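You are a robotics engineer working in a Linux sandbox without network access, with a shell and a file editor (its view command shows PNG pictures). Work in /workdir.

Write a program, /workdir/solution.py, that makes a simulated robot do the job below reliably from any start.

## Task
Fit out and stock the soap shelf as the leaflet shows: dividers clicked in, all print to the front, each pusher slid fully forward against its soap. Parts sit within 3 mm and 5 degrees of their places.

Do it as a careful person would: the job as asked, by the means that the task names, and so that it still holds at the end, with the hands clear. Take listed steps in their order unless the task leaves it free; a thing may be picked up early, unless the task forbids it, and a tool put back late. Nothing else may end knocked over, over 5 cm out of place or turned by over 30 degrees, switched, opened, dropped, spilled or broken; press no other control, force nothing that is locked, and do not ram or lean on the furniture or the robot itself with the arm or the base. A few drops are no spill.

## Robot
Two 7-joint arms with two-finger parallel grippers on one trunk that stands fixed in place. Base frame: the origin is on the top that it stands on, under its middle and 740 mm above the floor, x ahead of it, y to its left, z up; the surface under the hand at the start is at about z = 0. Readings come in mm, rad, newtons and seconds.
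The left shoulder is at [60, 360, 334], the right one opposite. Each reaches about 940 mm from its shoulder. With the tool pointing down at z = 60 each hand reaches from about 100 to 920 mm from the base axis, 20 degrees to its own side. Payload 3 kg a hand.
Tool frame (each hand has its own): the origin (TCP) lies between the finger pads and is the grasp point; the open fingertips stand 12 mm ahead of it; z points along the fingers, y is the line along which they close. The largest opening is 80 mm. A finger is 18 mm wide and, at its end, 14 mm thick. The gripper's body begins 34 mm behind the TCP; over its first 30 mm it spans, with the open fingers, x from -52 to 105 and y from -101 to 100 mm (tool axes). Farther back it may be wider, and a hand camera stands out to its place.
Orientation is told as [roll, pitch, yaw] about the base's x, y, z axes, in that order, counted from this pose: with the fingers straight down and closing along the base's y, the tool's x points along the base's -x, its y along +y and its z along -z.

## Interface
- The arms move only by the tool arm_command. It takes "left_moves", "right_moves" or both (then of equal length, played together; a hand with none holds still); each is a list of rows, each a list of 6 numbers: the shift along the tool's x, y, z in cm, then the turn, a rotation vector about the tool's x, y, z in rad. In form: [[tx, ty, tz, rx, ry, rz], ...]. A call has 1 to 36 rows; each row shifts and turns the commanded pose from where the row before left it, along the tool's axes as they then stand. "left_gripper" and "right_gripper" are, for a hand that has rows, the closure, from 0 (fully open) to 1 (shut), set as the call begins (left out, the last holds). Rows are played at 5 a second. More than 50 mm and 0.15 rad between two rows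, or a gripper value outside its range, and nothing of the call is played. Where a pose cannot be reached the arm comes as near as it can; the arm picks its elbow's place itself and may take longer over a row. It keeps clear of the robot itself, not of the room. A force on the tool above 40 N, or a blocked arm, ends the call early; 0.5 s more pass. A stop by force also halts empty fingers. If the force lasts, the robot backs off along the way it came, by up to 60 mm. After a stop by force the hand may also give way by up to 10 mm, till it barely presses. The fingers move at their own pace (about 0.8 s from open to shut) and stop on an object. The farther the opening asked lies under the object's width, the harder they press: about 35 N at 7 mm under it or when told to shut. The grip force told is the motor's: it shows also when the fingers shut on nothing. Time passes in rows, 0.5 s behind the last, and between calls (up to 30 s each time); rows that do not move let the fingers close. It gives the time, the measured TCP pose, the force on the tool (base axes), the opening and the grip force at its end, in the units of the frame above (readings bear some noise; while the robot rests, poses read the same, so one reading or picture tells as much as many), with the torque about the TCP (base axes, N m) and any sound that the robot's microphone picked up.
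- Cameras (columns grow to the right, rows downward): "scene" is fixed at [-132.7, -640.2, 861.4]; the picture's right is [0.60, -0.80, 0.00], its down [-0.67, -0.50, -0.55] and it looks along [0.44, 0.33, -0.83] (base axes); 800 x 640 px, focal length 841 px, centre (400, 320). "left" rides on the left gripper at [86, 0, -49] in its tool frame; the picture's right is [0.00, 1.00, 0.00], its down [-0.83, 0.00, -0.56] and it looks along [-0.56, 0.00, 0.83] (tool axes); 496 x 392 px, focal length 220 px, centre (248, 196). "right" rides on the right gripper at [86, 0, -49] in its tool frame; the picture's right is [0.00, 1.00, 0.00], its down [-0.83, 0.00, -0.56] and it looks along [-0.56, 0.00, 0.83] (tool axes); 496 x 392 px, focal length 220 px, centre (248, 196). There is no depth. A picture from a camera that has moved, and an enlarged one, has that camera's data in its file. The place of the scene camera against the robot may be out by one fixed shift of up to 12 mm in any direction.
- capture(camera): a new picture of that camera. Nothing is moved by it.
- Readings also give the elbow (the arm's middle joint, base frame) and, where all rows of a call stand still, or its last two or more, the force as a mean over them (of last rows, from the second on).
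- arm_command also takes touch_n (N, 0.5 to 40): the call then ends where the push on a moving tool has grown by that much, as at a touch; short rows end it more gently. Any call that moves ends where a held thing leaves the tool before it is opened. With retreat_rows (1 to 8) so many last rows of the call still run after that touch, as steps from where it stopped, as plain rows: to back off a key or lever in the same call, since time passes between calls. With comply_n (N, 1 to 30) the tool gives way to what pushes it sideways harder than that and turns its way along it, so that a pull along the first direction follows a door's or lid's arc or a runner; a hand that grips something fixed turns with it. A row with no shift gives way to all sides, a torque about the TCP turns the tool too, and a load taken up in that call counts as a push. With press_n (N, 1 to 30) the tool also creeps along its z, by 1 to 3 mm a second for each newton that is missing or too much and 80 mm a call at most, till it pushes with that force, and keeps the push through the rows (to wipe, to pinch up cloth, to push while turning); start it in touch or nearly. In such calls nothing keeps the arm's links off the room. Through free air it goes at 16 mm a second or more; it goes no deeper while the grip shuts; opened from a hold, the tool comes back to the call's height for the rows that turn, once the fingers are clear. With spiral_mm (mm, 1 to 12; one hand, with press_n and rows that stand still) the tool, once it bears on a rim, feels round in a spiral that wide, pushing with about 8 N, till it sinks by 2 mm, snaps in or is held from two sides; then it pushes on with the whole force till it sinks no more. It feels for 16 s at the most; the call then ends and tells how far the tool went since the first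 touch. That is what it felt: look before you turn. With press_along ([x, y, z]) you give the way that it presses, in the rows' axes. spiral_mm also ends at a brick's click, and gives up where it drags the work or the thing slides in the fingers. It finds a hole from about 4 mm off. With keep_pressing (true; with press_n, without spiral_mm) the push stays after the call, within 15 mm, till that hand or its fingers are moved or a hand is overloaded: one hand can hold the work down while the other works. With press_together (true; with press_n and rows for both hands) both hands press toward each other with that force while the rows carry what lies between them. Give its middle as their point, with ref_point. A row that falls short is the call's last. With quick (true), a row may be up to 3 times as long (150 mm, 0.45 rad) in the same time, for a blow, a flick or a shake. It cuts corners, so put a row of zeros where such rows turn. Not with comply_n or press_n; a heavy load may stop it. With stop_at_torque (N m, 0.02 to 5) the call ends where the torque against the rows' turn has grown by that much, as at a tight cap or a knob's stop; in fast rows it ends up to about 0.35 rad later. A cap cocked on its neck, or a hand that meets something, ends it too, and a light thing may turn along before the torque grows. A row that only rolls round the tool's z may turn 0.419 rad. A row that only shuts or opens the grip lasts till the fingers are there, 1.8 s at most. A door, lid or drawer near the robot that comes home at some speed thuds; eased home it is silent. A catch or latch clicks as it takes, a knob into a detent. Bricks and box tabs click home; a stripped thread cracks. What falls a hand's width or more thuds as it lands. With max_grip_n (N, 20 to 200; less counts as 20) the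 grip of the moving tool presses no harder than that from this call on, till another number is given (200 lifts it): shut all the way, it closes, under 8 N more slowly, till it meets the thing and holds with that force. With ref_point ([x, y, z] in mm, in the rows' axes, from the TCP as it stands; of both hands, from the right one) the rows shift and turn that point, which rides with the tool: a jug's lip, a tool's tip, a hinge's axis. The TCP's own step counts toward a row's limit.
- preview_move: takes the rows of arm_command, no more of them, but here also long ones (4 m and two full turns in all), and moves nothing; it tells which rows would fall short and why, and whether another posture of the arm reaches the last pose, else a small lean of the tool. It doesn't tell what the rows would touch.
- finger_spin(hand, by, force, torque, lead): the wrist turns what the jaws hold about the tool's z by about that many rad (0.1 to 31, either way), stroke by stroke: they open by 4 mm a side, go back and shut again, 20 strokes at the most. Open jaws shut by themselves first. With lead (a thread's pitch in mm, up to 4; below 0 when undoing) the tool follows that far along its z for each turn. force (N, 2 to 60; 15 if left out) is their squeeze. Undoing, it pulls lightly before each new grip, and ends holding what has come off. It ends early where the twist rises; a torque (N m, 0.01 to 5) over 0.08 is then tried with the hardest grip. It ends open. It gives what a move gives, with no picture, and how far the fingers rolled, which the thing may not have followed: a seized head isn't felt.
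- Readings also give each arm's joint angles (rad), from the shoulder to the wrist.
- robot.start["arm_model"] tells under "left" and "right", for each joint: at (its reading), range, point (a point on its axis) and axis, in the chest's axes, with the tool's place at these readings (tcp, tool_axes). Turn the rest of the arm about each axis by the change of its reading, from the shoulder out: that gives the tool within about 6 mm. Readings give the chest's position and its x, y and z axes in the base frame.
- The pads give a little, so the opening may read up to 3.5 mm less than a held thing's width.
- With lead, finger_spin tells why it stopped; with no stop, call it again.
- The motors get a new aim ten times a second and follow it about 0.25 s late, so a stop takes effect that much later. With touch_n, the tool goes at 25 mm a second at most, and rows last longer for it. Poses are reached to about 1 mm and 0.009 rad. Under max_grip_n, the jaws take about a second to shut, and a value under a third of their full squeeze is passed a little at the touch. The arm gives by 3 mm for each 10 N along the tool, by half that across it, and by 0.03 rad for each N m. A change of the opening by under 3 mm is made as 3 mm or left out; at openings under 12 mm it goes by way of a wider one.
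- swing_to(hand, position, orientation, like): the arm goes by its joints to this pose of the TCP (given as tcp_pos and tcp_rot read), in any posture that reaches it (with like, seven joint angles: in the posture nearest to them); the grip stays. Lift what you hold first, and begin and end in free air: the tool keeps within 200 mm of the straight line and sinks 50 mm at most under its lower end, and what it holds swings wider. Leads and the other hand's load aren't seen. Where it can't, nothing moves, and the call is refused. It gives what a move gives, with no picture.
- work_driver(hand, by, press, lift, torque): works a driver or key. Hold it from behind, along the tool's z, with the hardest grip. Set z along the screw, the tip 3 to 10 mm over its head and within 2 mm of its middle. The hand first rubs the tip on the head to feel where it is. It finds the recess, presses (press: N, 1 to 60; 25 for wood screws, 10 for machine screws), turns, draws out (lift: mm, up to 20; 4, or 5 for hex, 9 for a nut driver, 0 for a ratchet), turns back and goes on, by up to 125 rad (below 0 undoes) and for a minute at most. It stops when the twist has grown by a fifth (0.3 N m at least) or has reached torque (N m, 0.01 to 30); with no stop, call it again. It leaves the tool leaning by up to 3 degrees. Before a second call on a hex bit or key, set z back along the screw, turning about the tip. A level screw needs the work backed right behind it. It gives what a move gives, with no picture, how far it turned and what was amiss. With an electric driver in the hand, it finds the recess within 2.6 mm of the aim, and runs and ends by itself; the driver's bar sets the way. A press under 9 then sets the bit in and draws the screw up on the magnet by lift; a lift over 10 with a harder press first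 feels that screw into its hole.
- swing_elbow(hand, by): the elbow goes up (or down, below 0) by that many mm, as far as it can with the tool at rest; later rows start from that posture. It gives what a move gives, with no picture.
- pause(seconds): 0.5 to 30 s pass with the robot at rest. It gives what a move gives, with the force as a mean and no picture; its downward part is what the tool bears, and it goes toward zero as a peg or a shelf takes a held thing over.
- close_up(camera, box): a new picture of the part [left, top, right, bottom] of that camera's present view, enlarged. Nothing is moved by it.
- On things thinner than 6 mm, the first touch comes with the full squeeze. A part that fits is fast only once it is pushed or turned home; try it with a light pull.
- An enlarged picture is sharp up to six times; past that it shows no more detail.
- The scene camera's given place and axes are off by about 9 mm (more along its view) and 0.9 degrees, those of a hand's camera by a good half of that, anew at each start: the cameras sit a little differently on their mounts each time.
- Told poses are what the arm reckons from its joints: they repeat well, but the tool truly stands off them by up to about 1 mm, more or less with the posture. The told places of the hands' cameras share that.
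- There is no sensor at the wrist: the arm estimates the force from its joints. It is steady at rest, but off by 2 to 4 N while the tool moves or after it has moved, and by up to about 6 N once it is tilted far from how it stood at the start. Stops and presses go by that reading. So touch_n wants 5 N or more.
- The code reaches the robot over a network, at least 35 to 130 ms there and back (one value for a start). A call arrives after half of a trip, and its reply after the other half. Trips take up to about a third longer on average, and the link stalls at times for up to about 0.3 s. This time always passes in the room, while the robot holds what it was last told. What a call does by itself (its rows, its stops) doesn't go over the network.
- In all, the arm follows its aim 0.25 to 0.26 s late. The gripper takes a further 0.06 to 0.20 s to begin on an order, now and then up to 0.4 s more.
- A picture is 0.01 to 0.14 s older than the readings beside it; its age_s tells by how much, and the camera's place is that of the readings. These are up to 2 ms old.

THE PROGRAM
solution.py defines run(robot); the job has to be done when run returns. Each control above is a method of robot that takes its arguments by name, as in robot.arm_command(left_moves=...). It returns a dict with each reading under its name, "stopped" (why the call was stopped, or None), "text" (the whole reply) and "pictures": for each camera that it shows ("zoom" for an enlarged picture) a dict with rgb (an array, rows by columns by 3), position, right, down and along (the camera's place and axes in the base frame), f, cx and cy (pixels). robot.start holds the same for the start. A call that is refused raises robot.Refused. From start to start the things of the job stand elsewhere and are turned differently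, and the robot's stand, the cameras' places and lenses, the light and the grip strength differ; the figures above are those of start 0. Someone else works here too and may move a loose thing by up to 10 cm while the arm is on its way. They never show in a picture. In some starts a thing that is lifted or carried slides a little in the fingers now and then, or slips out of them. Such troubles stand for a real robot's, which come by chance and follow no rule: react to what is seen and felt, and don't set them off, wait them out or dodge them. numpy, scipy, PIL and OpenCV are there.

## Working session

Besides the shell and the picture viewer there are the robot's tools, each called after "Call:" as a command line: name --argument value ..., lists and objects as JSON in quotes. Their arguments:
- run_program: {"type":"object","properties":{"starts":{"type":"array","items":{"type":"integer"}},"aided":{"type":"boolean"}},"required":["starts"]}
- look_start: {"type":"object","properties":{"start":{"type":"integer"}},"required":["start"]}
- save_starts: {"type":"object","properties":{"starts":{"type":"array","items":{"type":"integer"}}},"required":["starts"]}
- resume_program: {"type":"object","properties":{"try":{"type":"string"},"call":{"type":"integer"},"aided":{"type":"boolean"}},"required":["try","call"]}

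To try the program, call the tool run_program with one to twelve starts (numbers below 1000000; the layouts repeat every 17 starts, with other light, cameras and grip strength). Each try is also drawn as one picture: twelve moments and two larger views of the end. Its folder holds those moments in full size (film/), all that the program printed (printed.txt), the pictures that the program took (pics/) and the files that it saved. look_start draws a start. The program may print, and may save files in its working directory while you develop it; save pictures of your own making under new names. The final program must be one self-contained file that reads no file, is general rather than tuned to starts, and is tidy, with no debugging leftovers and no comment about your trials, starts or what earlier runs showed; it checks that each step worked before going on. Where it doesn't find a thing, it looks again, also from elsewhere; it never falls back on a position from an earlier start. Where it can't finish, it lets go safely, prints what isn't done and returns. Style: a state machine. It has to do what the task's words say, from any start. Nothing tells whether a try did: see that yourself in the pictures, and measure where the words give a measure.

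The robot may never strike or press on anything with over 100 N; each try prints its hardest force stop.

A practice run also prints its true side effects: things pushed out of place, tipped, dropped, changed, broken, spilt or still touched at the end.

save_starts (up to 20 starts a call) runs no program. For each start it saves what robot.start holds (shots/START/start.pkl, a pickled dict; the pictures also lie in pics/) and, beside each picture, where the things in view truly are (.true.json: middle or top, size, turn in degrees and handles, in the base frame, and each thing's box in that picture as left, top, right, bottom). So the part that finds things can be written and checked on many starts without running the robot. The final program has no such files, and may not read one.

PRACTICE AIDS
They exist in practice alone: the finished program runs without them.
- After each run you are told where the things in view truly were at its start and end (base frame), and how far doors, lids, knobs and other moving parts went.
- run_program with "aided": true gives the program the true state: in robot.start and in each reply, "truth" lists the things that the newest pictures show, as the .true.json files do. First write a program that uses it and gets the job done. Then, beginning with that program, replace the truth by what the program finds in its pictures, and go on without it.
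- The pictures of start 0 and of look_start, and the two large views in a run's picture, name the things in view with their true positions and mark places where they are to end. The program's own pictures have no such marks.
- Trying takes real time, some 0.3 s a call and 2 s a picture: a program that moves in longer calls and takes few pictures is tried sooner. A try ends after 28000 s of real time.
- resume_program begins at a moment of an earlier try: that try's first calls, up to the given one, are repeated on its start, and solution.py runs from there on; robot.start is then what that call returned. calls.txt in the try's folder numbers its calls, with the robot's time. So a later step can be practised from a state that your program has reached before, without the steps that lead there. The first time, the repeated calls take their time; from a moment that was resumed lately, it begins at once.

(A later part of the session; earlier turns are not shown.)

```bash
cd /workdir && cat src/00_head.py src/10_geometry.py src/20_chain.py src/30_shapes.py
```

```text
"""Fit out and stock the soap shelf as its leaflet shows.

Lengths are in mm, poses are 4 x 4 matrices in the base frame. Every thing has its origin in the
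middle of its foot, z up, and its print (if any) on the side that faces its own -x.
"""
import collections
import functools
import itertools

import cv2
import numpy as np
from scipy import ndimage
from scipy.sparse.csgraph import dijkstra
from scipy.spatial.distance import cdist
from scipy.spatial.transform import Rotation


# ---------------------------------------------------------------------------------- geometry

X, Y, Z = np.eye(3)
FINGERS_DOWN = np.diag([-1.0, 1.0, -1.0, 1.0])


def unit(v):
    return v / np.linalg.norm(v, axis=-1, keepdims=True)


def turn(axis, angle):
    """Rotation matrices about a unit axis, for one angle or an array of them."""
    k = np.cross(np.eye(3), axis)
    a = np.asarray(angle, float)[..., None, None]
    return np.eye(3) + np.sin(a) * k + (1 - np.cos(a)) * (k @ k)


def times(matrices, vectors):
    return (matrices @ vectors[..., None])[..., 0]


def frame(x=0.0, y=0.0, z=0.0, yaw=0.0, pitch=0.0, roll=0.0):
    pose = np.eye(4)
    pose[:3, :3] = turn(Z, yaw) @ turn(Y, pitch) @ turn(X, roll)
    pose[:3, 3] = x, y, z
    return pose


def nudge(step):
    """The pose of a shift and a rotation vector."""
    pose = np.eye(4)
    pose[:3, :3] = cv2.Rodrigues(np.asarray(step[3:6], float))[0]
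    pose[:3, 3] = step[:3]
    return pose


def step_of(pose):
    return np.r_[pose[:3, 3], Rotation.from_matrix(pose[:3, :3]).as_rotvec()]


def inverse(pose):
    out = np.eye(4)
    out[:3, :3] = pose[:3, :3].T
    out[:3, 3] = -pose[:3, :3].T @ pose[:3, 3]
    return out


def apply(pose, points):
    return np.asarray(points, float) @ pose[:3, :3].T + pose[:3, 3]


def between(a, b, share):
    pose = a @ nudge(np.r_[0, 0, 0, step_of(inverse(a) @ b)[3:] * share])
    pose[:3, 3] += (b[:3, 3] - a[:3, 3]) * share
    return pose


def raised(pose, dz):
    return frame(z=dz) @ pose


def yaw_of(pose):
    return np.arctan2(pose[1, 0], pose[0, 0])


def apart(a, b):
    """Distance and angle between two poses."""
    step = step_of(inverse(a) @ b)
    return np.linalg.norm(step[:3]), np.linalg.norm(step[3:])


def orthonormal(matrix):
    u, _, vt = np.linalg.svd(matrix)
    return u @ vt


def ramp(value, nothing, full):
    return np.clip((value - nothing) / (full - nothing), 0, 1)


class Solids:
    """Blocks (x0, x1, y0, y1, z0, z1), each given with the pose of its frame."""

    def __init__(self, posed_blocks):
        poses = np.array([inverse(pose) for pose, _ in posed_blocks], np.float32)
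        blocks = np.array([block for _, block in posed_blocks], np.float32)
        self.rot = poses[:, :3, :3].reshape(-1, 3).T
        self.shift = (poses[:, :3, 3] - (blocks[:, 0::2] + blocks[:, 1::2]) / 2)
        self.half = (blocks[:, 1::2] - blocks[:, 0::2]) / 2

    def local(self, points):
        flat = np.asarray(points, np.float32) @ self.rot
        return flat.reshape(*flat.shape[:-1], len(self.half), 3) + self.shift

    def gaps(self, points):
        """Signed distance of each point from each block."""
        x, y, z = np.moveaxis(abs(self.local(points)) - self.half, -1, 0)
        outside = np.maximum(x, 0) ** 2 + np.maximum(y, 0) ** 2 + np.maximum(z, 0) ** 2
        return np.sqrt(outside) + np.minimum(np.maximum(np.maximum(x, y), z), 0)

    def distance(self, points):
        return self.gaps(points).min(-1)

    def hide(self, points, eye):
        """Which of the points cannot be seen from the eye."""
        start = self.local(points)
        ray = self.local(eye) - start
        ray[abs(ray) < 1e-6] = 1e-6
        a, b = (0.3 - self.half - start) / ray, (self.half - 0.3 - start) / ray
        enter, leave = np.minimum(a, b).max(-1), np.maximum(a, b).min(-1)
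        return ((leave > np.maximum(enter, 0)) & (enter < 1)).any(-1)


# -------------------------------------------------------------------------------- kinematics

def angle_about(axis, a, b):
    return np.arctan2(np.cross(a, b) @ axis, (a * b).sum(-1) - (a @ axis) * (b @ axis))


def two_turns(outer, inner, a, b, branch):
    """Angles about two crossing axes that carry the vectors a to b; NaN where there are none."""
    c = outer @ inner
    p, q = b @ outer, a @ inner
    u, v = (p - c * q) / (1 - c * c), (q - c * p) / (1 - c * c)
    w2 = ((a * a).sum(-1) - u * u - v * v - 2 * u * v * c) / (1 - c * c)
    w = branch * np.sqrt(np.where(w2 >= 0, w2, np.nan))
    middle = u[:, None] * outer + v[:, None] * inner + w[:, None] * np.cross(outer, inner)
    return angle_about(outer, middle, b), angle_about(inner, a, middle)


class Chain:
    """One arm's joints, and its links as a set of balls. Works on many postures at once."""

    def __init__(self, start, side):
        model = start['arm_model'][side]
        chest = np.array(start['chest axes'], float).T
        origin = np.array(start['chest position'], float)
        self.at = np.array(model['at'])
        self.low, self.high = np.array(model['range']).T
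        self.point = np.array(model['point']) @ chest.T + origin
        self.axis = unit(np.array(model['axis']) @ chest.T)
        self.tool = np.eye(4)
        self.tool[:3, :3] = orthonormal(chest @ np.array(model['tool_axes']).T)
        self.tool[:3, 3] = chest @ model['tcp'] + origin
        self.shoulder = self.point[1]
        s, e, w, f = self.point[[1, 3, 4, 6]]
        a = self.axis.copy()
        a[0::2] *= np.sign(a[0] @ Z)
        balls = [(0, s - 72 * a[1], 58), (0, s - 40 * a[1] - 75 * Z, 58),
                 (1, s + 72 * a[1], 58), (1, s + 40 * a[1] + 75 * a[2], 58),
                 (1, s + 160 * a[2], 58), (2, s + 240 * a[2], 60),
                 (2, e + 55 * a[3], 62), (3, e - 55 * a[3], 62), (3, w - 300 * a[4], 60),
                 (4, w - 230 * a[4], 56), (4, w - 160 * a[4] + 55 * a[5], 48),
                 (4, w - 85 * a[4] + 85 * a[5], 42), (4, w + 80 * a[5], 52), (4, w, 52),
                 (5, f - 140 * a[6], 50), (5, f - 90 * a[6], 47), (6, f - 38 * a[6], 47)]
        self.ball_link = np.array([b[0] for b in balls])
        self.ball_centre = np.array([b[1] for b in balls])
        self.ball_radius = np.array([b[2] for b in balls], float)

    def links(self, q):
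        """How each link has moved since the model's posture: rotations and shifts."""
        rot, shift = np.tile(np.eye(3), (len(q), 1, 1)), np.zeros((len(q), 3))
        rots, shifts = [], []
        for j in range(7):
            joint = turn(self.axis[j], q[:, j] - self.at[j])
            shift = shift + times(rot, self.point[j] - joint @ self.point[j])
            rot = rot @ joint
            rots.append(rot)
            shifts.append(shift)
        return np.stack(rots, 1), np.stack(shifts, 1)

    def tool_pose(self, q):
        rot, shift = self.links(q[None])
        pose = np.eye(4)
        pose[:3, :3], pose[:3, 3] = rot[0, 6], shift[0, 6]
        return pose @ self.tool

    def balls(self, q, on_tool):
        """Centres and radii of the arm's balls, followed by those given in the tool frame."""
        rot, shift = self.links(q)
        link = np.r_[self.ball_link, np.full(len(on_tool), 6)]
        centre = np.r_[self.ball_centre, apply(self.tool, on_tool[:, :3])]
        return times(rot[:, link], centre) + shift[:, link], np.r_[self.ball_radius, on_tool[:, 3]]

    def solve(self, pose, count=120):
        """All postures that reach a pose, for so many angles of the last joint."""
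        s, e, w, k = self.point[1], self.point[3], self.point[4], self.axis
        last = np.linspace(self.low[6], self.high[6], count) - self.at[6]
        moved = pose @ inverse(self.tool)
        undo = turn(k[6], -last)
        rot = moved[:3, :3] @ undo
        shift = apply(moved, self.point[6] - undo @ self.point[6])
        fore, upper = w - e, s - e
        cos = fore @ fore + upper @ upper - ((rot @ w + shift - s) ** 2).sum(1)
        cos /= 2 * np.linalg.norm(fore) * np.linalg.norm(upper)
        t4 = angle_about(k[3], fore, upper) - np.arccos(np.where(abs(cos) <= 1, cos, np.nan))
        elbow = turn(k[3], t4)
        found = []
        for wrist, shoulder in itertools.product((1, -1), repeat=2):
            t5, t6 = two_turns(k[4], k[5], times(rot.swapaxes(1, 2), s - shift) - w,
                               times(elbow.swapaxes(1, 2), upper) - fore, wrist)
            arm = rot @ (elbow @ turn(k[4], t5) @ turn(k[5], t6)).swapaxes(1, 2)
            t1, t2 = two_turns(k[0], k[1], np.tile(k[2], (count, 1)), arm @ k[2], shoulder)
            rest = (turn(k[0], t1) @ turn(k[1], t2)).swapaxes(1, 2) @ arm
            t3 = angle_about(k[2], k[3], rest @ k[3])
            found.append(np.column_stack([t1, t2, t3, t4, t5, t6, last]) + self.at)
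        q = np.concatenate(found)
        q = q[np.isfinite(q).all(1)]
        middle = (self.low + self.high) / 2
        q = (q - middle + np.pi) % (2 * np.pi) - np.pi + middle
        return q[self.slack(q).min(1) > 0]

    def slack(self, q):
        return np.minimum(q - self.low, self.high - q)

    def follow(self, q, pose):
        """The postures that rows lead to from q, by the least motion, and which of them arrive."""
        for _ in range(6):
            rot, shift = self.links(q)
            tip = rot[:, 6] @ self.tool[:3, 3] + shift[:, 6]
            off = pose[:3, :3] @ (rot[:, 6] @ self.tool[:3, :3]).swapaxes(1, 2)
            error = np.c_[(pose[:3, 3] - tip) / 1000, (off - off.swapaxes(1, 2))[:, (2, 0, 1), (1, 2, 0)] / 2]
            if abs(error).max() < 2e-4:
                break
            axes = times(rot, self.axis)
            levers = tip[:, None] - times(rot, self.point) - shift
            jac = np.concatenate([np.cross(axes, levers) / 1000, axes], 2)
            square = jac.swapaxes(1, 2) @ jac + 1e-5 * np.eye(6)
            q = q + (jac @ np.linalg.solve(square, error[..., None]))[..., 0]
        return q, abs(error).max(1) < 1e-3


# ------------------------------------------------------------------------ the things of the job

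FLAVOURS = ('rose', 'lemon', 'ocean')
LANE_Y = {'rose': 66.0, 'lemon': 0.0, 'ocean': -66.0}
DIVIDER_Y = (99.0, 33.0, -33.0, -99.0)
STOP_X, TICKET_X, SIGN_X = -77.3, -116.1, 83.0
LANE_FRONT = -72.0                 # where the first box of a lane stands against the rail
PUSHER_HOME = 50.3                 # the face of a pusher that is drawn back
STORED_Z, SEAT_Z = 4.0, 12.0       # the foot of a part in its holder, and in the shelf
RUNNER_Z, STRIP_Z, RAIL_Z = 17.0, 23.0, 27.0


def outline(x0, x1, y0, y1, z):
    corners = [(x0, y0, z), (x1, y0, z), (x1, y1, z), (x0, y1, z)]
    return list(zip(corners, corners[1:] + corners[:1]))


def opening(x, y, length, width, z):
    return outline(x - length / 2, x + length / 2, y - width / 2, y + width / 2, z)


def block_edges(x0, x1, y0, y1, z0, z1):
    posts = [((x, y, z0), (x, y, z1)) for x in (x0, x1) for y in (y0, y1)]
    return outline(x0, x1, y0, y1, z0) + outline(x0, x1, y0, y1, z1) + posts


def along_edges(edges, spacing):
    points, ways = [], []
    for a, b in np.array(edges, float):
        count = max(2, int(np.linalg.norm(b - a) / spacing))
        points.append(a + (b - a) * np.linspace(0, 1, count + 2)[1:-1, None])
        ways.append(np.tile(unit(b - a), (count, 1)))
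    return np.concatenate(points), np.concatenate(ways)


class Shape:
    """Blocks that fill a thing, and points along the edges by which it is recognised."""

    def __init__(self, blocks, edges=None, spacing=2.0):
        self.blocks = blocks
        self.low = np.min(blocks, 0)[0::2].astype(float)
        self.high = np.max(blocks, 0)[1::2].astype(float)
        self.bounds = np.column_stack([self.low, self.high]).ravel()
        self.height = self.high[2]
        self.corners = np.array(list(itertools.product(*self.bounds.reshape(3, 2))))
        every_edge = sum((block_edges(*block) for block in blocks), [])
        self.hull = along_edges(every_edge, 6.0)[0]
        self.points, self.ways = along_edges(edges or every_edge, spacing)

    def placed(self, pose):
        return [(pose, block) for block in self.blocks]

    def balls(self):
        """Small balls (x, y, z, radius) that stand in for the thing while it is carried."""
        axes = [np.linspace(lo + 3, hi - 3, int((hi - lo) / 45) + 2) if hi - lo > 14 else [0.0]
                for lo, hi in zip(self.low, self.high)]
        grid = np.array(list(itertools.product(*axes)))
        grid = grid[Solids(self.placed(np.eye(4))).distance(grid) < 1]
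        return np.c_[grid, np.full(len(grid), 4.0)]


class Group:
    """Things that sit in the same holder, to be recognised like one shape."""

    def __init__(self, things):
        self.members = [(thing.shape, thing.seat) for thing in things]
        self.points = np.concatenate([apply(seat, s.points) for s, seat in self.members])
        self.ways = np.concatenate([s.ways @ seat[:3, :3].T for s, seat in self.members])

    def placed(self, pose):
        return sum((shape.placed(pose @ seat) for shape, seat in self.members), [])


def shelf_shape():
    blocks = [(-94, -72, -112, 112, 0, RAIL_Z), (72, 94, -112, 112, 0, RAIL_Z),
              (-125, -108, -112, 112, 0, STRIP_Z), (-125, 94, -112, 112, 0, SEAT_Z)]
    edges = sum((outline(*b[:4], b[5]) for b in blocks[:3]), [])
    edges += opening(SIGN_X, 0, 4.45, 45.2, RAIL_Z)
    for x, y in itertools.product((-83, 83), DIVIDER_Y):
        edges += opening(x, y, 14.8, 12.7, RAIL_Z)
    for y in LANE_Y.values():
        edges += opening(STOP_X, y, 4.3, 45.1, RAIL_Z) + opening(TICKET_X, y, 4.0, 53.5, STRIP_Z)
    return Shape(blocks, edges, 2.5)


def divider_shape():
    pegs = [(x - 7, x + 7, -6, 6, 0, 19) for x in (-83, 83)]
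    edges = outline(-82, 82, -1.5, 1.5, 52)[0::2] + sum((block_edges(*p) for p in pegs), [])
    edges += [((x, y, 19), (x, y, 44)) for x in (-90, 90) for y in (-1.5, 1.5)]
    return Shape([(-90, 90, -1.5, 1.5, 15, 52), (-72, 72, -1.5, 1.5, 2, 16)] + pegs, edges, 1.5)


def sign_shape():
    stem, bar = (-1.5, 1.5, -22, 22, 0, 103), (-1.5, 1.5, -100, 100, 103, 155)
    return Shape([stem, bar])


SHELF = shelf_shape()
DIVIDER = divider_shape()
SIGN = sign_shape()
STOP = Shape([(-1.5, 1.5, -22, 22, 0, 46)], spacing=1.0)
TICKET = Shape([(-1.5, 1.5, -26, 26, 0, 33)], spacing=1.0)
BOX = Shape([(-16, 16, -29, 29, 0, 88)])
PUSHER = Shape([(0, 3.7, -19.8, 19.8, 0, 68.5), (3.7, 19, -5.8, 5.8, 0, 60.5)])
HOLDER = Shape([(-115, 115, -36, 36, 0, 16)])
RACK = Shape([(-95, -72, -70, 70, 0, 12), (72, 95, -70, 70, 0, 12)])
STAND = Shape([(-30, 30, -50, 50, 0, 30)])
LEAFLET = Shape([(0, 4, -210, 210, 0, 297)], spacing=6.0)
LEAFLET_SEAT = frame(z=8, pitch=np.radians(30))
POST = Shape([(-46, 46, -46, 46, 0, 85), (-120, 78, -29, 29, 85, 105)])
BOOM = Shape([(-16, 16, -16, 16, 0, 1100)], spacing=500)
ARM_BASE = Shape([(-154, 66, -88, 88, 0, 70), (-100, 58, -58, 58, 70, 140),
                  (-56, 56, -56, 56, 140, 240)])


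@functools.lru_cache(maxsize=200)
def hand_shape(width, camera=True):
    blocks = [(-21, 21, -101, 101, -58, -34), (-32, 32, -101, 101, -100, -58),
              (-52, -28, -17, 17, -86, -47)]
    if camera:
        blocks += [(75, 112, -24, 24, -88, -45), (30, 76, -14, 14, -88, -62)]
    for side in (1, -1):
        blocks.append((-9, 9, *sorted(side * (width / 2 + np.array([0, 14]))), -12, 12))
        blocks.append((-12, 12, *sorted(side * (width / 2 + np.array([3, 26]))), -34, -12))
    return Shape(blocks, spacing=50.0)


def hand_balls(width):
    balls = [(0, y, -66, 32) for y in (-72, -36, 0, 36, 72)]
    balls += [(91, 0, -67, 31), (52, 0, -75, 22), (-36, 0, -66, 24), (-15, -60, -135, 28)]
    for side in (1, -1):
        balls += [(0, side * (width / 2 + 7), 1, 13), (0, side * (width / 2 + 14), -22, 16)]
    return np.array(balls, float)


class Thing:
    """Something with a shape. It sits on the table, or in a host: a holder, the shelf or a hand."""

    def __init__(self, name, shape, seat, host=None, flavour=None):
        self.name, self.shape, self.flavour = name, shape, flavour
        self.seat, self.host = seat, host

    @property
    def pose(self):
        return self.seat if self.host is None else self.host.pose @ self.seat

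    def stands(self):
        """Whether its place is known and it is not in a hand."""
        return self.seat is not None and (self.host is None
                                          or isinstance(self.host, Thing) and self.host.stands())

    def put(self, pose, host):
        self.seat, self.host = pose if host is None else inverse(host.pose) @ pose, host


def blocks_of(things):
    return sum((thing.shape.placed(thing.pose) for thing in things), [])
```

```bash
cd /workdir && cat src/40_vision.py
```

```text
# ------------------------------------------------------------------------------------ vision

BEARINGS = np.arange(8) * np.pi / 8
TABLE_TINT = np.array([0.08, -0.2, 0.0], np.float32)
PAINTS = {   # from log(red / green), log(blue / green) and log brightness against the table
    'green': lambda u, v, l: ramp(u, -0.08, -0.16) * ramp(u, -0.5, -0.4) * ramp(v, -0.3, -0.45),
    'lemon': lambda u, v, l: (ramp(v, -0.5, -0.8) * ramp(u, -0.03, 0.04)
                              * ramp(u + 0.085 * v, 0.15, 0.09)),
    'rose': lambda u, v, l: ramp(u, 0.15, 0.3) * ramp(v, -0.15, -0.05),
    'ocean': lambda u, v, l: ramp(v - u, 0.42, 0.58),
    'orange': lambda u, v, l: ramp(u, 0.42, 0.55) * ramp(v, -0.42, -0.52),
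    'red': lambda u, v, l: ramp(u, 0.4, 0.6) * ramp(v, -0.55, -0.45) * ramp(v, -0.08, -0.17),
    'white': lambda u, v, l: ramp(np.hypot(u + 0.02, v - 0.03), 0.2, 0.13) * ramp(l, -0.6, -0.4),
    'dark': lambda u, v, l: ramp(l, -0.4, -0.7) * ramp(v - u, -0.3, -0.15) * ramp(v - u, 0.6, 0.45),
}


def log_colours(rgb):
    a = np.log(cv2.GaussianBlur(rgb.astype(np.float32), (0, 0), 0.9) + 6)
    return np.dstack([a[..., 0] - a[..., 1], a[..., 2] - a[..., 1], a.mean(2)])


def sample(image, pixels):
    """Values of an image at an array of pixel positions."""
    flat = pixels.reshape(-1, 2).astype(np.float32)
    padded = np.resize(flat, (len(flat) // 4096 + 1, 4096, 2))
    values = cv2.remap(image, padded, None, cv2.INTER_LINEAR, borderMode=cv2.BORDER_REPLICATE)
    return values.reshape(-1, *image.shape[2:])[:len(flat)].reshape(
        pixels.shape[:-1] + image.shape[2:])


class Camera:
    """What is learnt about one hand camera: its seat on the hand and how it renders the table."""

    def __init__(self, picture):
        self.f, self.size = picture['f'], np.array(picture['rgb'].shape[1::-1])
        self.drawn = frame(86.0, 0.0, -49.0, pitch=-0.5975) @ frame(yaw=np.pi / 2)
        self.mount = self.drawn.copy()
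        self.table = None

    def window(self, tool, points):
        """The smallest part of the present view, in its own proportions, that holds the points."""
        local = apply(inverse(tool @ self.mount), points)
        pixels = local[:, :2] / np.maximum(local[:, 2:], 1) * self.f + self.size / 2
        low, high = (np.clip(p, 0, self.size) for p in (pixels.min(0) - 8, pixels.max(0) + 8))
        half = self.size / 2 * np.clip(((high - low) / self.size).max(), 1 / 6, 1)
        middle = np.clip((low + high) / 2, half, self.size - half)
        return [int(round(p)) for p in (*(middle - half), *(middle + half))]


class View:
    """One picture of a hand camera, with the pose of the hand and what stood in its way."""

    def __init__(self, picture, camera, tool_position, hands):
        self.camera, self.rgb, self.hands = camera, picture['rgb'], hands
        axes = orthonormal(np.column_stack([picture['right'], picture['down'], picture['along']]))
        self.tool = np.eye(4)
        self.tool[:3, :3], self.tool[:3, 3] = axes @ camera.drawn[:3, :3].T, tool_position
        self.f = picture['f']
        self.centre = np.array([picture['cx'], picture['cy']]) - 0.5
        self.size = np.array(self.rgb.shape[1::-1])
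        self.cache = {}

    @property
    def pose(self):
        return self.tool @ self.camera.mount

    def project(self, points):
        """Pixels of points, and whether they lie within the picture."""
        local = apply(inverse(self.pose), points)
        depth = np.maximum(local[..., 2:], 1e-3)
        pixels = local[..., :2] / depth * self.f + self.centre
        return pixels, ((pixels > 3) & (pixels < self.size - 4) & (depth > 15)).all(-1)

    def sees(self, points, blocks=()):
        pixels, inside = self.project(points)
        inside[inside] = ~Solids(self.hands + list(blocks)).hide(points[inside], self.pose[:3, 3])
        return pixels, inside

    def cue(self, name):
        """A picture of how much each pixel looks like a paint, or one derived from the colours."""
        if name not in self.cache:
            self.cache[name] = self.make_cue(name)
        return self.cache[name]

    def make_cue(self, name):
        if name == 'soft':
            return np.sqrt(cv2.GaussianBlur(self.rgb.astype(np.float32), (0, 0), 0.7) + 4)
        if name == 'edges':
            gx, gy = (cv2.Sobel(self.cue('soft'), -1, *d) / 8 for d in ((1, 0), (0, 1)))
            slopes = [gx * np.float32(np.cos(a)) + gy * np.float32(np.sin(a)) for a in BEARINGS]
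            strength = np.sqrt([cv2.transform(s * s, np.ones((1, 3))) for s in slopes])
            return np.tanh(np.maximum(strength - 0.5 * np.roll(strength, 4, 0), 0) / 0.4)
        if name == 'tint':
            return log_colours(self.rgb) - self.camera.table + TABLE_TINT
        if name == 'open':
            v, u = np.mgrid[:self.size[1]:8, :self.size[0]:8]
            rays = np.dstack([(np.dstack([u, v]) - self.centre) / self.f, np.ones(u.shape)])
            hidden = Solids(self.hands).hide(apply(self.pose, rays * 300), self.pose[:3, 3])
            hidden = cv2.resize(np.float32(hidden), tuple(map(int, self.size)))
            return np.float32(cv2.dilate(hidden, np.ones((9, 9))) == 0)
        if name == 'ridge':
            light = np.ascontiguousarray(self.cue('tint')[..., 2])
            peak = cv2.morphologyEx(light, cv2.MORPH_TOPHAT, np.ones((7, 7)))
            return ramp(peak, 0.05, 0.2) * self.cue('white') * ramp(light, -0.1, 0.1)
        if name.startswith('whole '):
            paint = self.cue(name[6:])
            closed = cv2.morphologyEx(paint, cv2.MORPH_CLOSE, np.ones((5, 5)))
            return np.maximum(closed, np.float32(ndimage.binary_fill_holes(closed > 0.4)))
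        if name == 'flavour':
            return np.maximum.reduce([self.cue(paint) for paint in FLAVOURS])
        return np.float32(PAINTS[name](*np.moveaxis(self.cue('tint'), -1, 0)))

    def edges_near(self, tolerance):
        """For each bearing, a picture of the edges across it, widened by so many pixels."""
        size = 2 * int(tolerance) + 1
        return np.array([cv2.blur(cv2.dilate(layer, np.ones((size, size), np.uint8)), (size, size))
                         for layer in self.cue('edges')])

    def learn_table(self):
        """Take the table's colour from a wide view of it."""
        points = np.mgrid[100:500:10, -600:600:10, 0:1].reshape(3, -1).T.astype(float)
        pixels, seen = self.sees(points)
        self.camera.table = np.median(sample(log_colours(self.rgb), pixels[seen]), 0)


class Ground:
    """A grid over a part of the table, in which upright things are looked for."""

    def __init__(self, x0, x1, y0, y1, cell):
        self.cell = cell
        self.xy = np.moveaxis(np.mgrid[x0:x1:cell, y0:y1:cell], 0, -1).astype(float)

    def column(self, views, cue, heights):
        """How well each cell could carry a column of that look, judged by all the views."""
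        layers = []
        for z in heights:
            points = np.dstack([self.xy, np.full(self.xy.shape[:2], z)])
            total, count = np.zeros((2, *self.xy.shape[:2]), np.float32)
            for view in views:
                pixels, inside = view.project(points)
                clear = sample(view.cue('open'), pixels[inside])
                total[inside] += clear * sample(view.cue(cue), pixels[inside])
                count[inside] += clear
            layers.append(total / np.maximum(count, 1))
        return (np.min(layers, 0) + np.mean(layers, 0)) / 2

    def stencil(self, rectangles, yaw, rim):
        """Weights that reward a footprint and punish the rim around it."""
        reach = int((np.hypot(*abs(np.array(rectangles)).reshape(-1, 2, 2).max((0, 2))) + rim)
                    / self.cell) + 2
        xy = np.moveaxis(np.mgrid[-reach:reach + 1, -reach:reach + 1], 0, -1) * self.cell
        x, y = np.moveaxis(xy @ turn(Z, yaw)[:2, :2], -1, 0)
        out = np.min([np.maximum(np.maximum(x0 - x, x - x1), np.maximum(y0 - y, y - y1))
                      for x0, x1, y0, y1 in rectangles], 0)
        inner = ramp(out, self.cell / 2, -self.cell / 2)
        outer = ramp(out, rim / 3, rim / 2) * ramp(out, rim + self.cell, rim)
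        return np.float32(inner / inner.sum() - outer / outer.sum())

    def spots(self, footprints, rim, yaws, count, spacing, allowed=None):
        """The places, as (score, pose), where footprints (column, rectangles) fit best."""
        best, best_yaw = np.full(self.xy.shape[:2], -1.0), np.zeros(self.xy.shape[:2])
        for yaw in yaws:
            score = np.mean([cv2.filter2D(column, -1, self.stencil(rectangles, yaw, rim),
                                          borderType=cv2.BORDER_CONSTANT)
                             for column, rectangles in footprints], 0)
            best_yaw[score > best] = yaw
            best = np.maximum(best, score)
        if allowed is not None:
            best[~allowed] = -1
        found = []
        for _ in range(count):
            cell = np.unravel_index(best.argmax(), best.shape)
            found.append((best[cell], frame(*self.xy[cell], 0, best_yaw[cell])))
            best[np.linalg.norm(self.xy - self.xy[cell], axis=-1) < spacing] = -1
        return found

    def clear_of(self, blocks, margin, z=20):
        points = np.dstack([self.xy, np.full(self.xy.shape[:2], z)])
        return Solids(blocks).distance(points) > margin


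class Trace:
    """The edge points of a shape that one view can see, and the picture's edges across them."""

    def __init__(self, view, shape, pose, blocks, pivot):
        self.view, self.seat = view, inverse(view.pose) @ pose
        pixels, seen = view.sees(apply(pose, shape.points), shape.placed(pose) + blocks)
        self.points, self.pixels = shape.points[seen], pixels[seen]
        self.kind = abs(shape.ways[seen]).argmax(1)
        local = apply(self.seat, self.points)
        slope = local[:, :2] / local[:, 2:]
        way = shape.ways[seen] @ self.seat[:3, :3].T
        self.along = unit(way[:, :2] - slope * way[:, 2:] + 1e-9)
        self.across = self.along[:, ::-1] * (-1, 1)
        pull = np.c_[self.across, -(self.across * slope).sum(1)] @ self.seat[:3, :3]
        pull *= view.f / local[:, 2:]
        self.levers = self.points - pivot
        self.jacobian = np.c_[pull, np.cross(self.levers, pull)]

    def worth(self, chosen, changes, edges):
        """How much edge the chosen points meet after each of many changes of the pose."""
        levers = self.levers[chosen]
        motion = np.concatenate([np.tile(np.eye(3)[:, None], (1, len(levers), 1)),
                                 np.cross(np.eye(3)[:, None], levers)]) @ self.seat[:3, :3].T
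        local = np.float32(apply(self.seat, self.points[chosen])) + (
            np.float32(changes) @ np.float32(motion).reshape(6, -1)).reshape(len(changes), -1, 3)
        scale = np.float32(self.view.f) / np.maximum(local[..., 2], 1)
        u, v = (np.clip(local[..., k] * scale + (self.view.centre[k] + 0.5), 0,
                        self.view.size[k] - 1).astype(int) for k in (0, 1))
        bearing = np.arctan2(self.across[chosen, 1], self.across[chosen, 0])
        return edges[np.rint(bearing / BEARINGS[1]).astype(int) % 8, v, u]

    def nearest(self, reach):
        """Offset in pixels of the likeliest edge from each point, and whether there is one."""
        offsets = np.arange(-reach - 2, reach + 2.25, 0.5)
        line = self.pixels[:, None] + offsets[:, None] * self.across[:, None]
        values = sum(sample(self.view.cue('soft'), line + k * self.along[:, None])
                     for k in (-1.5, 0, 1.5)) / 3
        strength = np.linalg.norm(values[:, 4:] - values[:, :-4], axis=2) / 2
        offsets, middle = offsets[3:-3], strength[:, 1:-1]
        peaks = middle * ((middle >= strength[:, 2:]) & (middle >= strength[:, :-2]))
        best = (np.sqrt(peaks) * np.exp(-(offsets / reach) ** 2)).argmax(1)
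        a, b, c = (strength[np.arange(len(best)), best + k] for k in range(3))
        fine = np.clip((a - c) / np.minimum(2 * (a - 2 * b + c), -1e-6), -1, 1)
        return offsets[best] + fine / 2, peaks[np.arange(len(best)), best] > 0.12


def fair_weights(traces):
    """Weights of the edge points by which the short edges count about as much as the long ones."""
    kind = np.concatenate([t.kind for t in traces])
    weights = 1 / (np.bincount(kind)[kind] + 0.1 * len(kind))
    return weights / weights.sum()


def robust_step(jacobian, error, spread, drift, floor=0.3):
    """The change that explains the errors best while the whole change stays within the spread."""
    step = np.zeros(len(spread))
    for _ in range(5):
        rest = error - jacobian @ step
        noise = max(floor, 1.5 * np.median(abs(rest)))
        weight = 1 / (1 + (rest / noise / 2) ** 2) ** 2 / (3 * noise) ** 2
        normal = jacobian.T @ (jacobian * weight[:, None]) + np.diag(1 / spread ** 2)
        step = np.linalg.solve(normal, jacobian.T @ (weight * error) - drift / spread ** 2)
    return step


class Fit:
    """The pose near a guess at which a shape's edges lie on those of the pictures.

    The spread tells how far off the guess may be: three shifts and three turns in the shape's
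    axes, about the pivot. Support is the share of visible edge points that found their edge.
    """

    def __init__(self, views, shape, guess, spread, blocks=(), pivot=(0, 0, 0)):
        self.views, self.shape, self.guess = views, shape, guess
        self.blocks, self.pivot = list(blocks), np.array(pivot, float)
        self.spread = np.maximum(np.array(spread, float), 1e-5)
        self.change, self.support, self.seen, self.marks = np.zeros(6), 0.0, 0, []
        if self.traces():
            self.search()
            for reach in (3, 2, 2):
                self.refine(reach)

    @property
    def pose(self):
        return self.guess @ frame(*self.pivot) @ nudge(self.change) @ frame(*-self.pivot)

    def traces(self):
        traces = [Trace(v, self.shape, self.pose, self.blocks, self.pivot) for v in self.views]
        traces = [t for t in traces if len(t.points)]
        return traces if sum(len(t.points) for t in traces) > 12 else []

    def search(self):
        """Try many poses within the spread, keeping the best while the tolerance narrows."""
        random, traces = np.random.default_rng(0), self.traces()
        swings = [np.percentile(np.linalg.norm(t.jacobian * self.spread, axis=1), 80) for t in traces]
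        weights = fair_weights(traces)
        drawn = np.bincount(random.choice(len(weights), 400, p=weights), minlength=len(weights))
        drawn = np.split(drawn, np.cumsum([len(t.points) for t in traces]))
        tries = random.uniform(-1, 1, (1500, 6)) * self.spread
        tries[0] = 0
        scan = np.linspace(-1, 1, 81)[:, None] * self.spread
        for share in (1 / 8, 1 / 16, 1 / 32, 1 / 64, 1 / 128):
            score = -0.5 * ((tries / self.spread) ** 2).sum(1)
            for trace, swing, count in zip(traces, swings, drawn):
                if count.any():
                    edges = trace.view.edges_near(min(swing * share + 0.5, 20))
                    score += trace.worth(count > 0, tries, edges) @ count[count > 0]
            best = tries[np.argsort(-score)[:20]]
            if max(swings) * share < 0.5:
                break
            near = best.repeat(40, 0) + random.normal(0, share, (800, 6)) * self.spread
            lines = [np.where(np.arange(6) == axis, scan, best[0]) for axis in range(6)]
            tries = np.clip(np.concatenate([best, near, *lines]), -self.spread, self.spread)
        self.change = best[0]

    def refine(self, reach):
        traces = self.traces()
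        found = [t.nearest(reach) for t in traces]
        if sum(good.sum() for _, good in found) < 8:
            self.support = 0.0
            return
        self.marks = [(t.view, t.points[good], t.across[good],
                       t.pixels[good] + offset[good, None] * t.across[good])
                      for t, (offset, good) in zip(traces, found)]
        jacobian = np.concatenate([t.jacobian for t in traces])
        offset, good = (np.concatenate(part) for part in zip(*found))
        step = robust_step(jacobian[good], offset[good], self.spread / 2, self.change)
        self.change += step
        self.support = fair_weights(traces) @ (good & (abs(offset - jacobian @ step) < 1.3))
        self.seen = len(good)


def calibrate(camera, shelf, marks):
    """Settle the camera's seat and the shelf's pose on edge marks from several hand poses."""
    spread = np.array([4, 4, 4, 0.01, 0.01, 0.01, 30, 30, 0.3, 0.2])

    def errors(x):
        camera.mount = camera.drawn @ nudge(x[:6])
        pose = shelf @ frame(*x[6:])
        return np.concatenate([((pixels - view.project(apply(pose, points))[0]) * across).sum(1)
                               for view, points, across, pixels in marks])

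    x = np.r_[step_of(inverse(camera.drawn) @ camera.mount), 0, 0, -shelf[2, 3], 0]
    shelf, x[8] = raised(shelf, -shelf[2, 3]), 0
    for _ in range(3):
        error = errors(x)
        jacobian = np.column_stack([(error - errors(x + d)) / 1e-4 for d in np.eye(10) * 1e-4])
        x += robust_step(jacobian / 3, error / 3, spread, x, floor=0.6)
    return shelf @ frame(*x[6:]), np.median(abs(errors(x)))



def read_top(views, pose, flavour, blocks):
    """How well a box's top shows the flavour's name: as it stands, and turned half round."""
    ink = np.zeros((80, 400), np.uint8)
    cv2.putText(ink, flavour.upper(), (10, 60), cv2.FONT_HERSHEY_DUPLEX, 2, 255, 7)
    left, top, width, height = cv2.boundingRect(ink)
    word = np.float32(ink[top:top + height, left:left + width]) * (-1 if flavour == 'lemon' else 1)
    word = cv2.GaussianBlur(cv2.resize(word, (68, 15), interpolation=cv2.INTER_AREA), (0, 0), 0.9)
    x, y = np.mgrid[9:-9:-0.5, 23:-23:-0.5]
    points = apply(pose, np.dstack([x, y, np.full(x.shape, BOX.height)]))
    scores = [(0.0, 0.0)]
    for view in views:
        if view.sees(points[::5, ::5].reshape(-1, 3), blocks)[1].mean() > 0.8:
            lid = sample(view.cue('soft').sum(2), view.project(points)[0])
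            scores.append([cv2.matchTemplate(lid, w, cv2.TM_CCOEFF_NORMED).max()
                           for w in (word, word[::-1, ::-1].copy())])
    return np.max(scores, 0)
```

```bash
cd /workdir && cat src/50_arms.py src/60_scene.py
```

```text
# -------------------------------------------------------------------------------------- arms

SAFE_Z = 125.0                     # hands and loads travel with their lowest point above this
STILL = [0.0] * 6


def rise(pose, height):
    return [raised(pose, dz) for dz in np.linspace(0, height, int(height / 22) + 2)]


class Trouble(Exception):
    """A step did not go as it should."""


class Space:
    """How much room the postures of one arm leave to the things and to the robot itself."""

    def __init__(self, arm, things, on_tool, other_q=None):
        self.chain, self.on_tool = arm.chain, on_tool
        self.solids = Solids([(t.pose, block) for t in things
                              for block in (t.shape.blocks if t.host is None else [t.shape.bounds])])
        other_q = arm.other.q if other_q is None else other_q
        centres, self.other_radii = arm.other.chain.balls(other_q[None], arm.other.balls())
        self.other_centres = centres[0]
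        link = np.r_[self.chain.ball_link, np.full(len(on_tool), 7)]
        self.pairs = np.nonzero((link[:, None] >= 5) & (link <= 1)
                                | (link[:, None] == 7) & (link <= 3))
        self.swinging = np.arange(len(link)) >= 4
        self.above_hand = self.swinging & (link < 7)

    def room(self, q, floor=0.0, hand=True):
        """The least gap of each posture. Without hand, the hand may come close to the things."""
        centres, radii = self.chain.balls(q, self.on_tool)
        judged = self.swinging if hand else self.above_hand
        things = np.minimum(self.solids.distance(centres[:, judged]), centres[:, judged, 2] - floor)
        other = cdist(centres.reshape(-1, 3), self.other_centres) - self.other_radii
        other = other.min(1).reshape(len(q), -1)
        a, b = self.pairs
        own = np.linalg.norm(centres[:, a] - centres[:, b], axis=2) - radii[a] - radii[b]
        return np.min([(things - radii[judged]).min(1), (other - radii).min(1) - 5,
                       own.min(1) + 5], 0)

    def lowest(self, q):
        centres, radii = self.chain.balls(q, self.on_tool)
        return (centres[..., 2] - radii).min(1)

    def postures(self, path):
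        """Postures at the end of a path of tool poses that rows can follow, and their costs."""
        q = self.chain.solve(path[0])
        cost = np.zeros(len(q))
        for k, pose in enumerate(path):
            if len(q):
                before = q
                q, arrived = self.chain.follow(q, pose)
                slack, swing = self.chain.slack(q).min(1), abs(q - before).max(1)
                last = k == len(path) - 1
                room = self.room(q, hand=last) if last or k % 3 == 0 else np.full(len(q), 99)
                cost = np.maximum(cost, 3 * ramp(slack, 0.25, 0.03) + 3 * ramp(room, 30, 0)
                                  + 3 * ramp(swing, 0.1, 0.3))
                good = arrived & (slack > 0.03) & (room > 3) & (swing < 0.3)
                q, cost = q[good], cost[good]
        return q, cost + 0.25 * abs(q[:, 4]) + 0.2 * abs(q[:, 2])

    def lift(self, tool, foot, rim):
        """The cost of working at a tool pose, and how far to rise from it before travelling."""
        best = np.inf, None
        for penalty, height in ((0, SAFE_Z), (2, rim + 50), (3.5, rim + 20)):
            if penalty < best[0] and len(self.chain.solve(tool)):
                cost = penalty + self.postures(rise(tool, height - foot))[1].min(initial=np.inf)
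                best = min(best, (cost, height - foot), key=lambda option: option[0])
        return best

    def route(self, start, goal, refused):
        """Postures to swing through, by the shortest free way among random stepping stones."""
        ends = np.array([start, goal])
        floor = min(SAFE_Z - 25, self.lowest(ends).min() - 20)
        at_ends = self.room(ends, floor) - 2

        def free(q):
            away = abs(q[:, None] - ends).max(2)
            return self.room(q, floor) > np.minimum(25, (at_ends + 40 * away).min(1))

        def passable(a, b):
            line = np.linspace(a, b, int(abs(b - a).max() / 0.03) + 2)
            banned = any(abs(line - q).max(1).min() < 0.15 for q in refused)
            return not banned and free(line[::6]).all() and free(line).all()

        random, stones, known = np.random.default_rng(len(refused)), ends, {}
        for spread in (0.15, 0.3, 0.5, 0.8, 1.2, 0.4):
            new = start + (goal - start) * np.clip(random.uniform(-0.2, 1.2, (120, 1)), 0, 1)
            new = new + random.normal(0, spread, new.shape)
            new = new[self.chain.slack(new).min(1) > 0.08]
            stones = np.r_[stones, new[free(new)][:35]]
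            length = np.linalg.norm(stones[:, None] - stones, axis=2) + 0.05
            for edge in (edge for edge, passes in known.items() if not passes):
                length[edge] = length[edge[::-1]] = 0
            for _ in range(150):
                total, after = dijkstra(length, indices=1, return_predecessors=True)
                if not np.isfinite(total[0]):
                    break
                way = [0]
                while way[-1] != 1:
                    edge = (way[-1], after[way[-1]])
                    if edge not in known:
                        known[edge] = passable(*stones[list(edge)])
                    if not known[edge]:
                        length[edge] = length[edge[::-1]] = 0
                        break
                    way.append(edge[1])
                else:
                    return stones[way]
        return None


class Arm:
    """One arm with its hand and camera: its last readings and its plain moves."""

    def __init__(self, robot, side):
        self.robot, self.side = robot, side
        self.chain, self.camera = Chain(robot.start, side), Camera(robot.start['pictures'][side])
        self.other = self.load = None
        self.read(robot.start)
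        self.outward = 1 if side == 'left' else -1
        self.rest_pose = frame(270, 620 * self.outward, 430, 0.9 * self.outward) @ FINGERS_DOWN
        postures = self.chain.solve(self.rest_pose)
        self.rest = postures[abs(postures[:, [2, 4]]).sum(1).argmin()]

    def read(self, reply):
        self.q = np.array(reply[self.side + '_joint angles'], float)
        self.width = reply[self.side + '_gripper_width']
        self.force = np.array(reply[self.side + '_ft_force'], float)
        roll, pitch, yaw = reply[self.side + '_tcp_rot']
        self.pose = frame(*reply[self.side + '_tcp_pos'], yaw, pitch, roll) @ FINGERS_DOWN

    def heed(self, reply):
        self.read(reply)
        self.other.read(reply)
        self.told = reply['text']
        DEV.reply(self, reply)  # dev
        return reply['stopped']

    def balls(self, width=None, shape=None, seat=None):
        """The hand and what it holds as balls in the tool frame: as now, or as planned."""
        if width is None:
            width = self.width
            shape, seat = (self.load.shape, self.load.seat) if self.load else (None, None)
        if shape is None:
            return hand_balls(width)
        held = shape.balls()
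        return np.r_[hand_balls(width), np.c_[apply(seat, held[:, :3]), held[:, 3]]]

    def command(self, rows, **options):
        return self.heed(self.robot.arm_command(**{self.side + '_moves': rows}, **options))

    def glide(self, target, pace=30.0, **options):
        """Move the tool straight to a pose, by so many mm a row. Tells why it stopped, if so."""
        distance, angle = apart(self.pose, target)
        count = min(34, int(max(distance / pace, angle / 0.1)) + 1)
        poses = [between(self.pose, target, k / count) for k in range(count + 1)]
        rows = [step_of(inverse(a) @ b) * (0.1, 0.1, 0.1, 1, 1, 1)
                for a, b in zip(poses, poses[1:])]
        stopped = self.command([row.tolist() for row in rows] + [STILL] * 2, **options)
        DEV.glide(self, target, stopped, options)  # dev
        return stopped

    def jaws(self, width, force=200):
        closure = float(np.clip(1 - width / 80, 0, 1))
        self.command([STILL] * 7, max_grip_n=force, **{self.side + '_gripper': closure})

    def swing(self, q, pose):
        angles = Rotation.from_matrix((pose @ FINGERS_DOWN)[:3, :3]).as_euler('xyz')
        stopped = self.heed(self.robot.swing_to(hand=self.side, position=pose[:3, 3].tolist(),
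                                                orientation=angles.tolist(), like=q.tolist()))
        DEV.swing(self, q, pose, stopped)  # dev
        if stopped:
            raise Trouble(f'the {self.side} arm was stopped on its way')

    def astray(self, q):
        """Whether some link is far from where that posture has it."""
        here, there = self.chain.balls(np.array([self.q, q]), hand_balls(0))[0][:, 4:]
        return np.linalg.norm(here - there, axis=1).max() > 45

    def travel(self, things, goal, pose):
        """Swing to a posture, round the things, in hops short enough to keep to the route."""
        space, refused = Space(self, things, self.balls()), []
        for _ in range(6):
            way = space.route(self.q, goal, refused)
            if way is None:
                return False
            hops = [q for a, b in zip(way, way[1:])
                    for q in np.linspace(a, b, int(abs(b - a).max() / 0.9) + 2)[1:]]
            for q in hops:
                halfway = (self.q + q) / 2
                try:
                    self.swing(q, pose if q is hops[-1] else self.chain.tool_pose(q))
                except self.robot.Refused as why:
                    DEV.log('refused', why, self.q, q)  # dev
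                    refused.append(halfway)
                    break
                if self.astray(q):
                    break
            else:
                return True
        return False

    def look(self, points=None, box=None):
        """A picture of the hand's camera: whole, or enlarged to some points or a box."""
        if points is not None:
            box = self.camera.window(self.pose, points)
        if box is None or box[2] - box[0] > 0.9 * self.camera.size[0]:
            picture = self.robot.capture(camera=self.side)['pictures'][self.side]
        else:
            picture = self.robot.close_up(camera=self.side, box=box)['pictures']['zoom']
        in_the_way = hand_shape(self.width, camera=False).placed(self.pose) + self.other.blocks()
        return View(picture, self.camera, self.pose[:3, 3], in_the_way)

    def blocks(self):
        centres, radii = self.chain.balls(self.q[None], np.zeros((0, 4)))
        links = [(frame(*c), 0.85 * r * np.tile((-1, 1), 3)) for c, r in zip(centres[0], radii)]
        return links + hand_shape(self.width).placed(self.pose)

    def look_widely(self):
        """The whole view, as four enlarged pictures that overlap a little."""
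        width, height = self.camera.size
        w, h = int(0.53 * width), int(0.53 * height)
        return [self.look(box=[int(x), int(y), int(x + w), int(y + h)])
                for x in (0, width - w) for y in (0, height - h)]


# ------------------------------------------------------------------------ what stands where

FACING_ROBOT = np.radians(np.arange(-60, 61, 2))
ANY_WAY = np.radians(np.arange(-90, 90, 10))
STORED_LOOKS = {DIVIDER: ('ridge', (56,)), STOP: ('dark', (22, 34, 46)),
                TICKET: ('flavour', (22, 33)), SIGN: ('red', (112, 130, 150))}


class Scene:
    """All that is known of the things on the table, and how they are found in pictures."""

    def __init__(self):
        self.shelf = Thing('shelf', SHELF, None)
        self.leaflet = Thing('leaflet', LEAFLET, None)
        self.rack = Thing('rack', RACK, None)
        self.holder = Thing('holder', HOLDER, None)
        self.stand = Thing('stand', STAND, None)
        self.pushers = [Thing(f'{f} pusher', PUSHER, frame(PUSHER_HOME, y, RUNNER_Z), self.shelf, f)
                        for f, y in LANE_Y.items()]
        self.boxes = [Thing(f'{f} soap', BOX, None, None, f) for f in FLAVOURS * 2]
        self.parts = self.boxes + [Thing('sign', SIGN, frame(z=STORED_Z), self.stand)]
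        self.parts += [Thing('divider', DIVIDER, frame(0, y, STORED_Z), self.rack)
                       for y in (-54, -18, 18, 54)]
        self.parts += [Thing('front stop', STOP, frame(x, 0, STORED_Z), self.holder)
                       for x in (20, 60, 100)]
        self.parts += [Thing('ticket', TICKET, frame(x, 0, STORED_Z), self.holder)
                       for x in (-100, -60, -20)]
        self.fixtures = [Thing('post', POST, frame()), Thing('boom', BOOM, frame(z=105, pitch=-0.227)),
                         Thing('wall', Shape([(0, 50, -900, 900, 0, 900)], spacing=500), frame(740))]
        self.fixtures += [Thing('arm base', ARM_BASE, frame(60, y)) for y in (360, -360)]

    def things(self, *without):
        """The things whose place is known and that no hand holds."""
        every = [self.shelf, self.leaflet, self.rack, self.holder, self.stand]
        every += self.fixtures + self.pushers + self.parts
        return [t for t in every if t not in without and t.host not in without and t.stands()]

    def contents(self, host):
        return [part for part in self.parts if part.host is host]

    def near(self, pose, *without):
        """Blocks of the things that may hide something at this pose."""
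        return blocks_of(t for t in self.things(*without)
                         if np.linalg.norm(t.pose[:2, 3] - pose[:2, 3]) < 350)

    def vacant(self, ground, *without):
        """The cells of the ground that other things do not take up."""
        taken = [(t.pose, (*t.shape.bounds[:4], -50, 50)) for t in self.things(*without)
                 if t.host is None and t.name not in ('post', 'boom', 'leaflet')]
        if self.leaflet.stands():
            taken.append((self.leaflet.pose @ inverse(LEAFLET_SEAT), (0, 400, -210, 210, 0, 50)))
        return ground.clear_of(taken, 8)

    def best_fit(self, views, shape, spots, spread, blocks_without, least):
        fits = [(score, Fit(views, shape, pose, spread, self.near(pose, *blocks_without)))
                for score, pose in spots]
        DEV.log('   candidates', [(round(float(s), 2), round(float(f.support), 2), f.pose[:2, 3].round()) for s, f in fits])  # dev
        fits = [(score + fit.support, fit) for score, fit in fits
                if score > least and fit.support > 0.5]
        return max(fits, key=lambda entry: entry[0])[1].pose if fits else None

    def find_shelf(self, views, ground):
        strip = ground.column(views, 'green', [STRIP_Z]), [(-124.5, -108.5, -112, 112)]
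        score, pose = ground.spots([strip], 12, FACING_ROBOT, 1, 60)[0]
        fits = [Fit([view], SHELF, pose, (20, 25, 9, 0.02, 0.02, 0.06),
                    blocks_of(self.pushers + self.contents(self.shelf)) if self.shelf.stands() else [])
                for view in views]
        fit = max(fits, key=lambda fit: fit.support * min(fit.seen, 400))
        DEV.log('   shelf', round(score, 2), round(fit.support, 2), fit.seen)  # dev
        if score > 0.2 and fit.support > 0.7 and fit.seen > 120:
            return frame(*fit.pose[:2, 3], 0, yaw_of(fit.pose))
        return None

    def find_leaflet(self, views, ground):
        behind = ground.xy[..., 0] > self.shelf.pose[0, 3] + 100
        foot = ground.column(views, 'whole white', [8]), [(0, 20, -210, 210)]
        spots = ground.spots([foot], 24, FACING_ROBOT[15:-15], 4, 60, behind)
        return self.best_fit(views, LEAFLET, [(s, pose @ LEAFLET_SEAT) for s, pose in spots],
                             (10, 35, 4, 0, 0.02, 0.04), [self.leaflet], 0.3)

    def find_holder(self, holder, views, ground):
        """The rack, the holder or the stand, by the parts that are still in it."""
        contents, footprints = self.contents(holder), []
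        for shape, (cue, heights) in STORED_LOOKS.items():
            top = np.add(max(shape.blocks, key=lambda block: block[5])[:4], (-1, 1, -1, 1))
            tops = [top + part.seat[:2, 3].repeat(2) for part in contents if part.shape is shape]
            if tops:
                footprints.append((ground.column(views, cue, heights), tops))
        spots = ground.spots(footprints, 14, FACING_ROBOT, 3, 15, self.vacant(ground, holder))
        along = {RACK: (20, 6), HOLDER: (6, 10), STAND: (6, 25)}[holder.shape]
        return self.best_fit(views, Group(contents), spots, (*along, 0, 0, 0, 0.06), [holder], 0.15)

    def find_box(self, box, views, ground):
        column = ground.column(views, 'whole ' + box.flavour, (10, 44, 80))
        spots = ground.spots([(column, [BOX.bounds[:4]])], 10, ANY_WAY, 2, 25,
                             self.vacant(ground, box))
        pose = self.best_fit(views, BOX, spots, (7, 7, 0, 0, 0, 0.3), [box], 0.3)
        return pose if pose is None else self.facing(box, views, pose)[0]

    def facing(self, box, views, pose):
        """The box's pose turned the way that its name reads, and whether that was plain to see."""
        upright, turned = read_top(views, pose, box.flavour, self.near(pose, box))
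        plain = max(upright, turned) > 0.4 and abs(upright - turned) > 0.18
        DEV.log('   facing', box.name, round(upright, 2), round(turned, 2))  # dev
        return (pose if upright >= turned else pose @ frame(yaw=np.pi)), plain

    def find(self, thing, views, ground):
        """Look for a thing that stands on the table, and note its pose if it is there."""
        if thing.shape is BOX:
            pose = self.find_box(thing, views, ground)
        elif thing in (self.rack, self.holder, self.stand):
            pose = self.find_holder(thing, views, ground)
        else:
            pose = (self.find_shelf if thing is self.shelf else self.find_leaflet)(views, ground)
        DEV.found(thing, pose)  # dev
        if pose is not None:
            thing.put(pose, None)
        return pose is not None

    def name_tickets(self, views):
        """Give each ticket in the holder the flavour whose colour it shows."""
        tickets = [part for part in self.contents(self.holder) if part.shape is TICKET]
        face = np.mgrid[-1.6:2:3.2, -24:25:4, 16:33:4].reshape(3, -1).T
        share = np.zeros((len(tickets), len(FLAVOURS)))
        for (k, ticket), view in itertools.product(enumerate(tickets), views):
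            pixels, seen = view.sees(apply(ticket.pose, face), self.near(ticket.pose))
            share[k] += [sample(view.cue(flavour), pixels)[seen].sum() for flavour in FLAVOURS]
        best = max(itertools.permutations(range(3)), key=lambda order: share[range(3), order].sum())
        DEV.log('   tickets', share.round(), best)  # dev
        for ticket, k in zip(tickets, best):
            ticket.flavour, ticket.name = FLAVOURS[k], FLAVOURS[k] + ' ticket'
```

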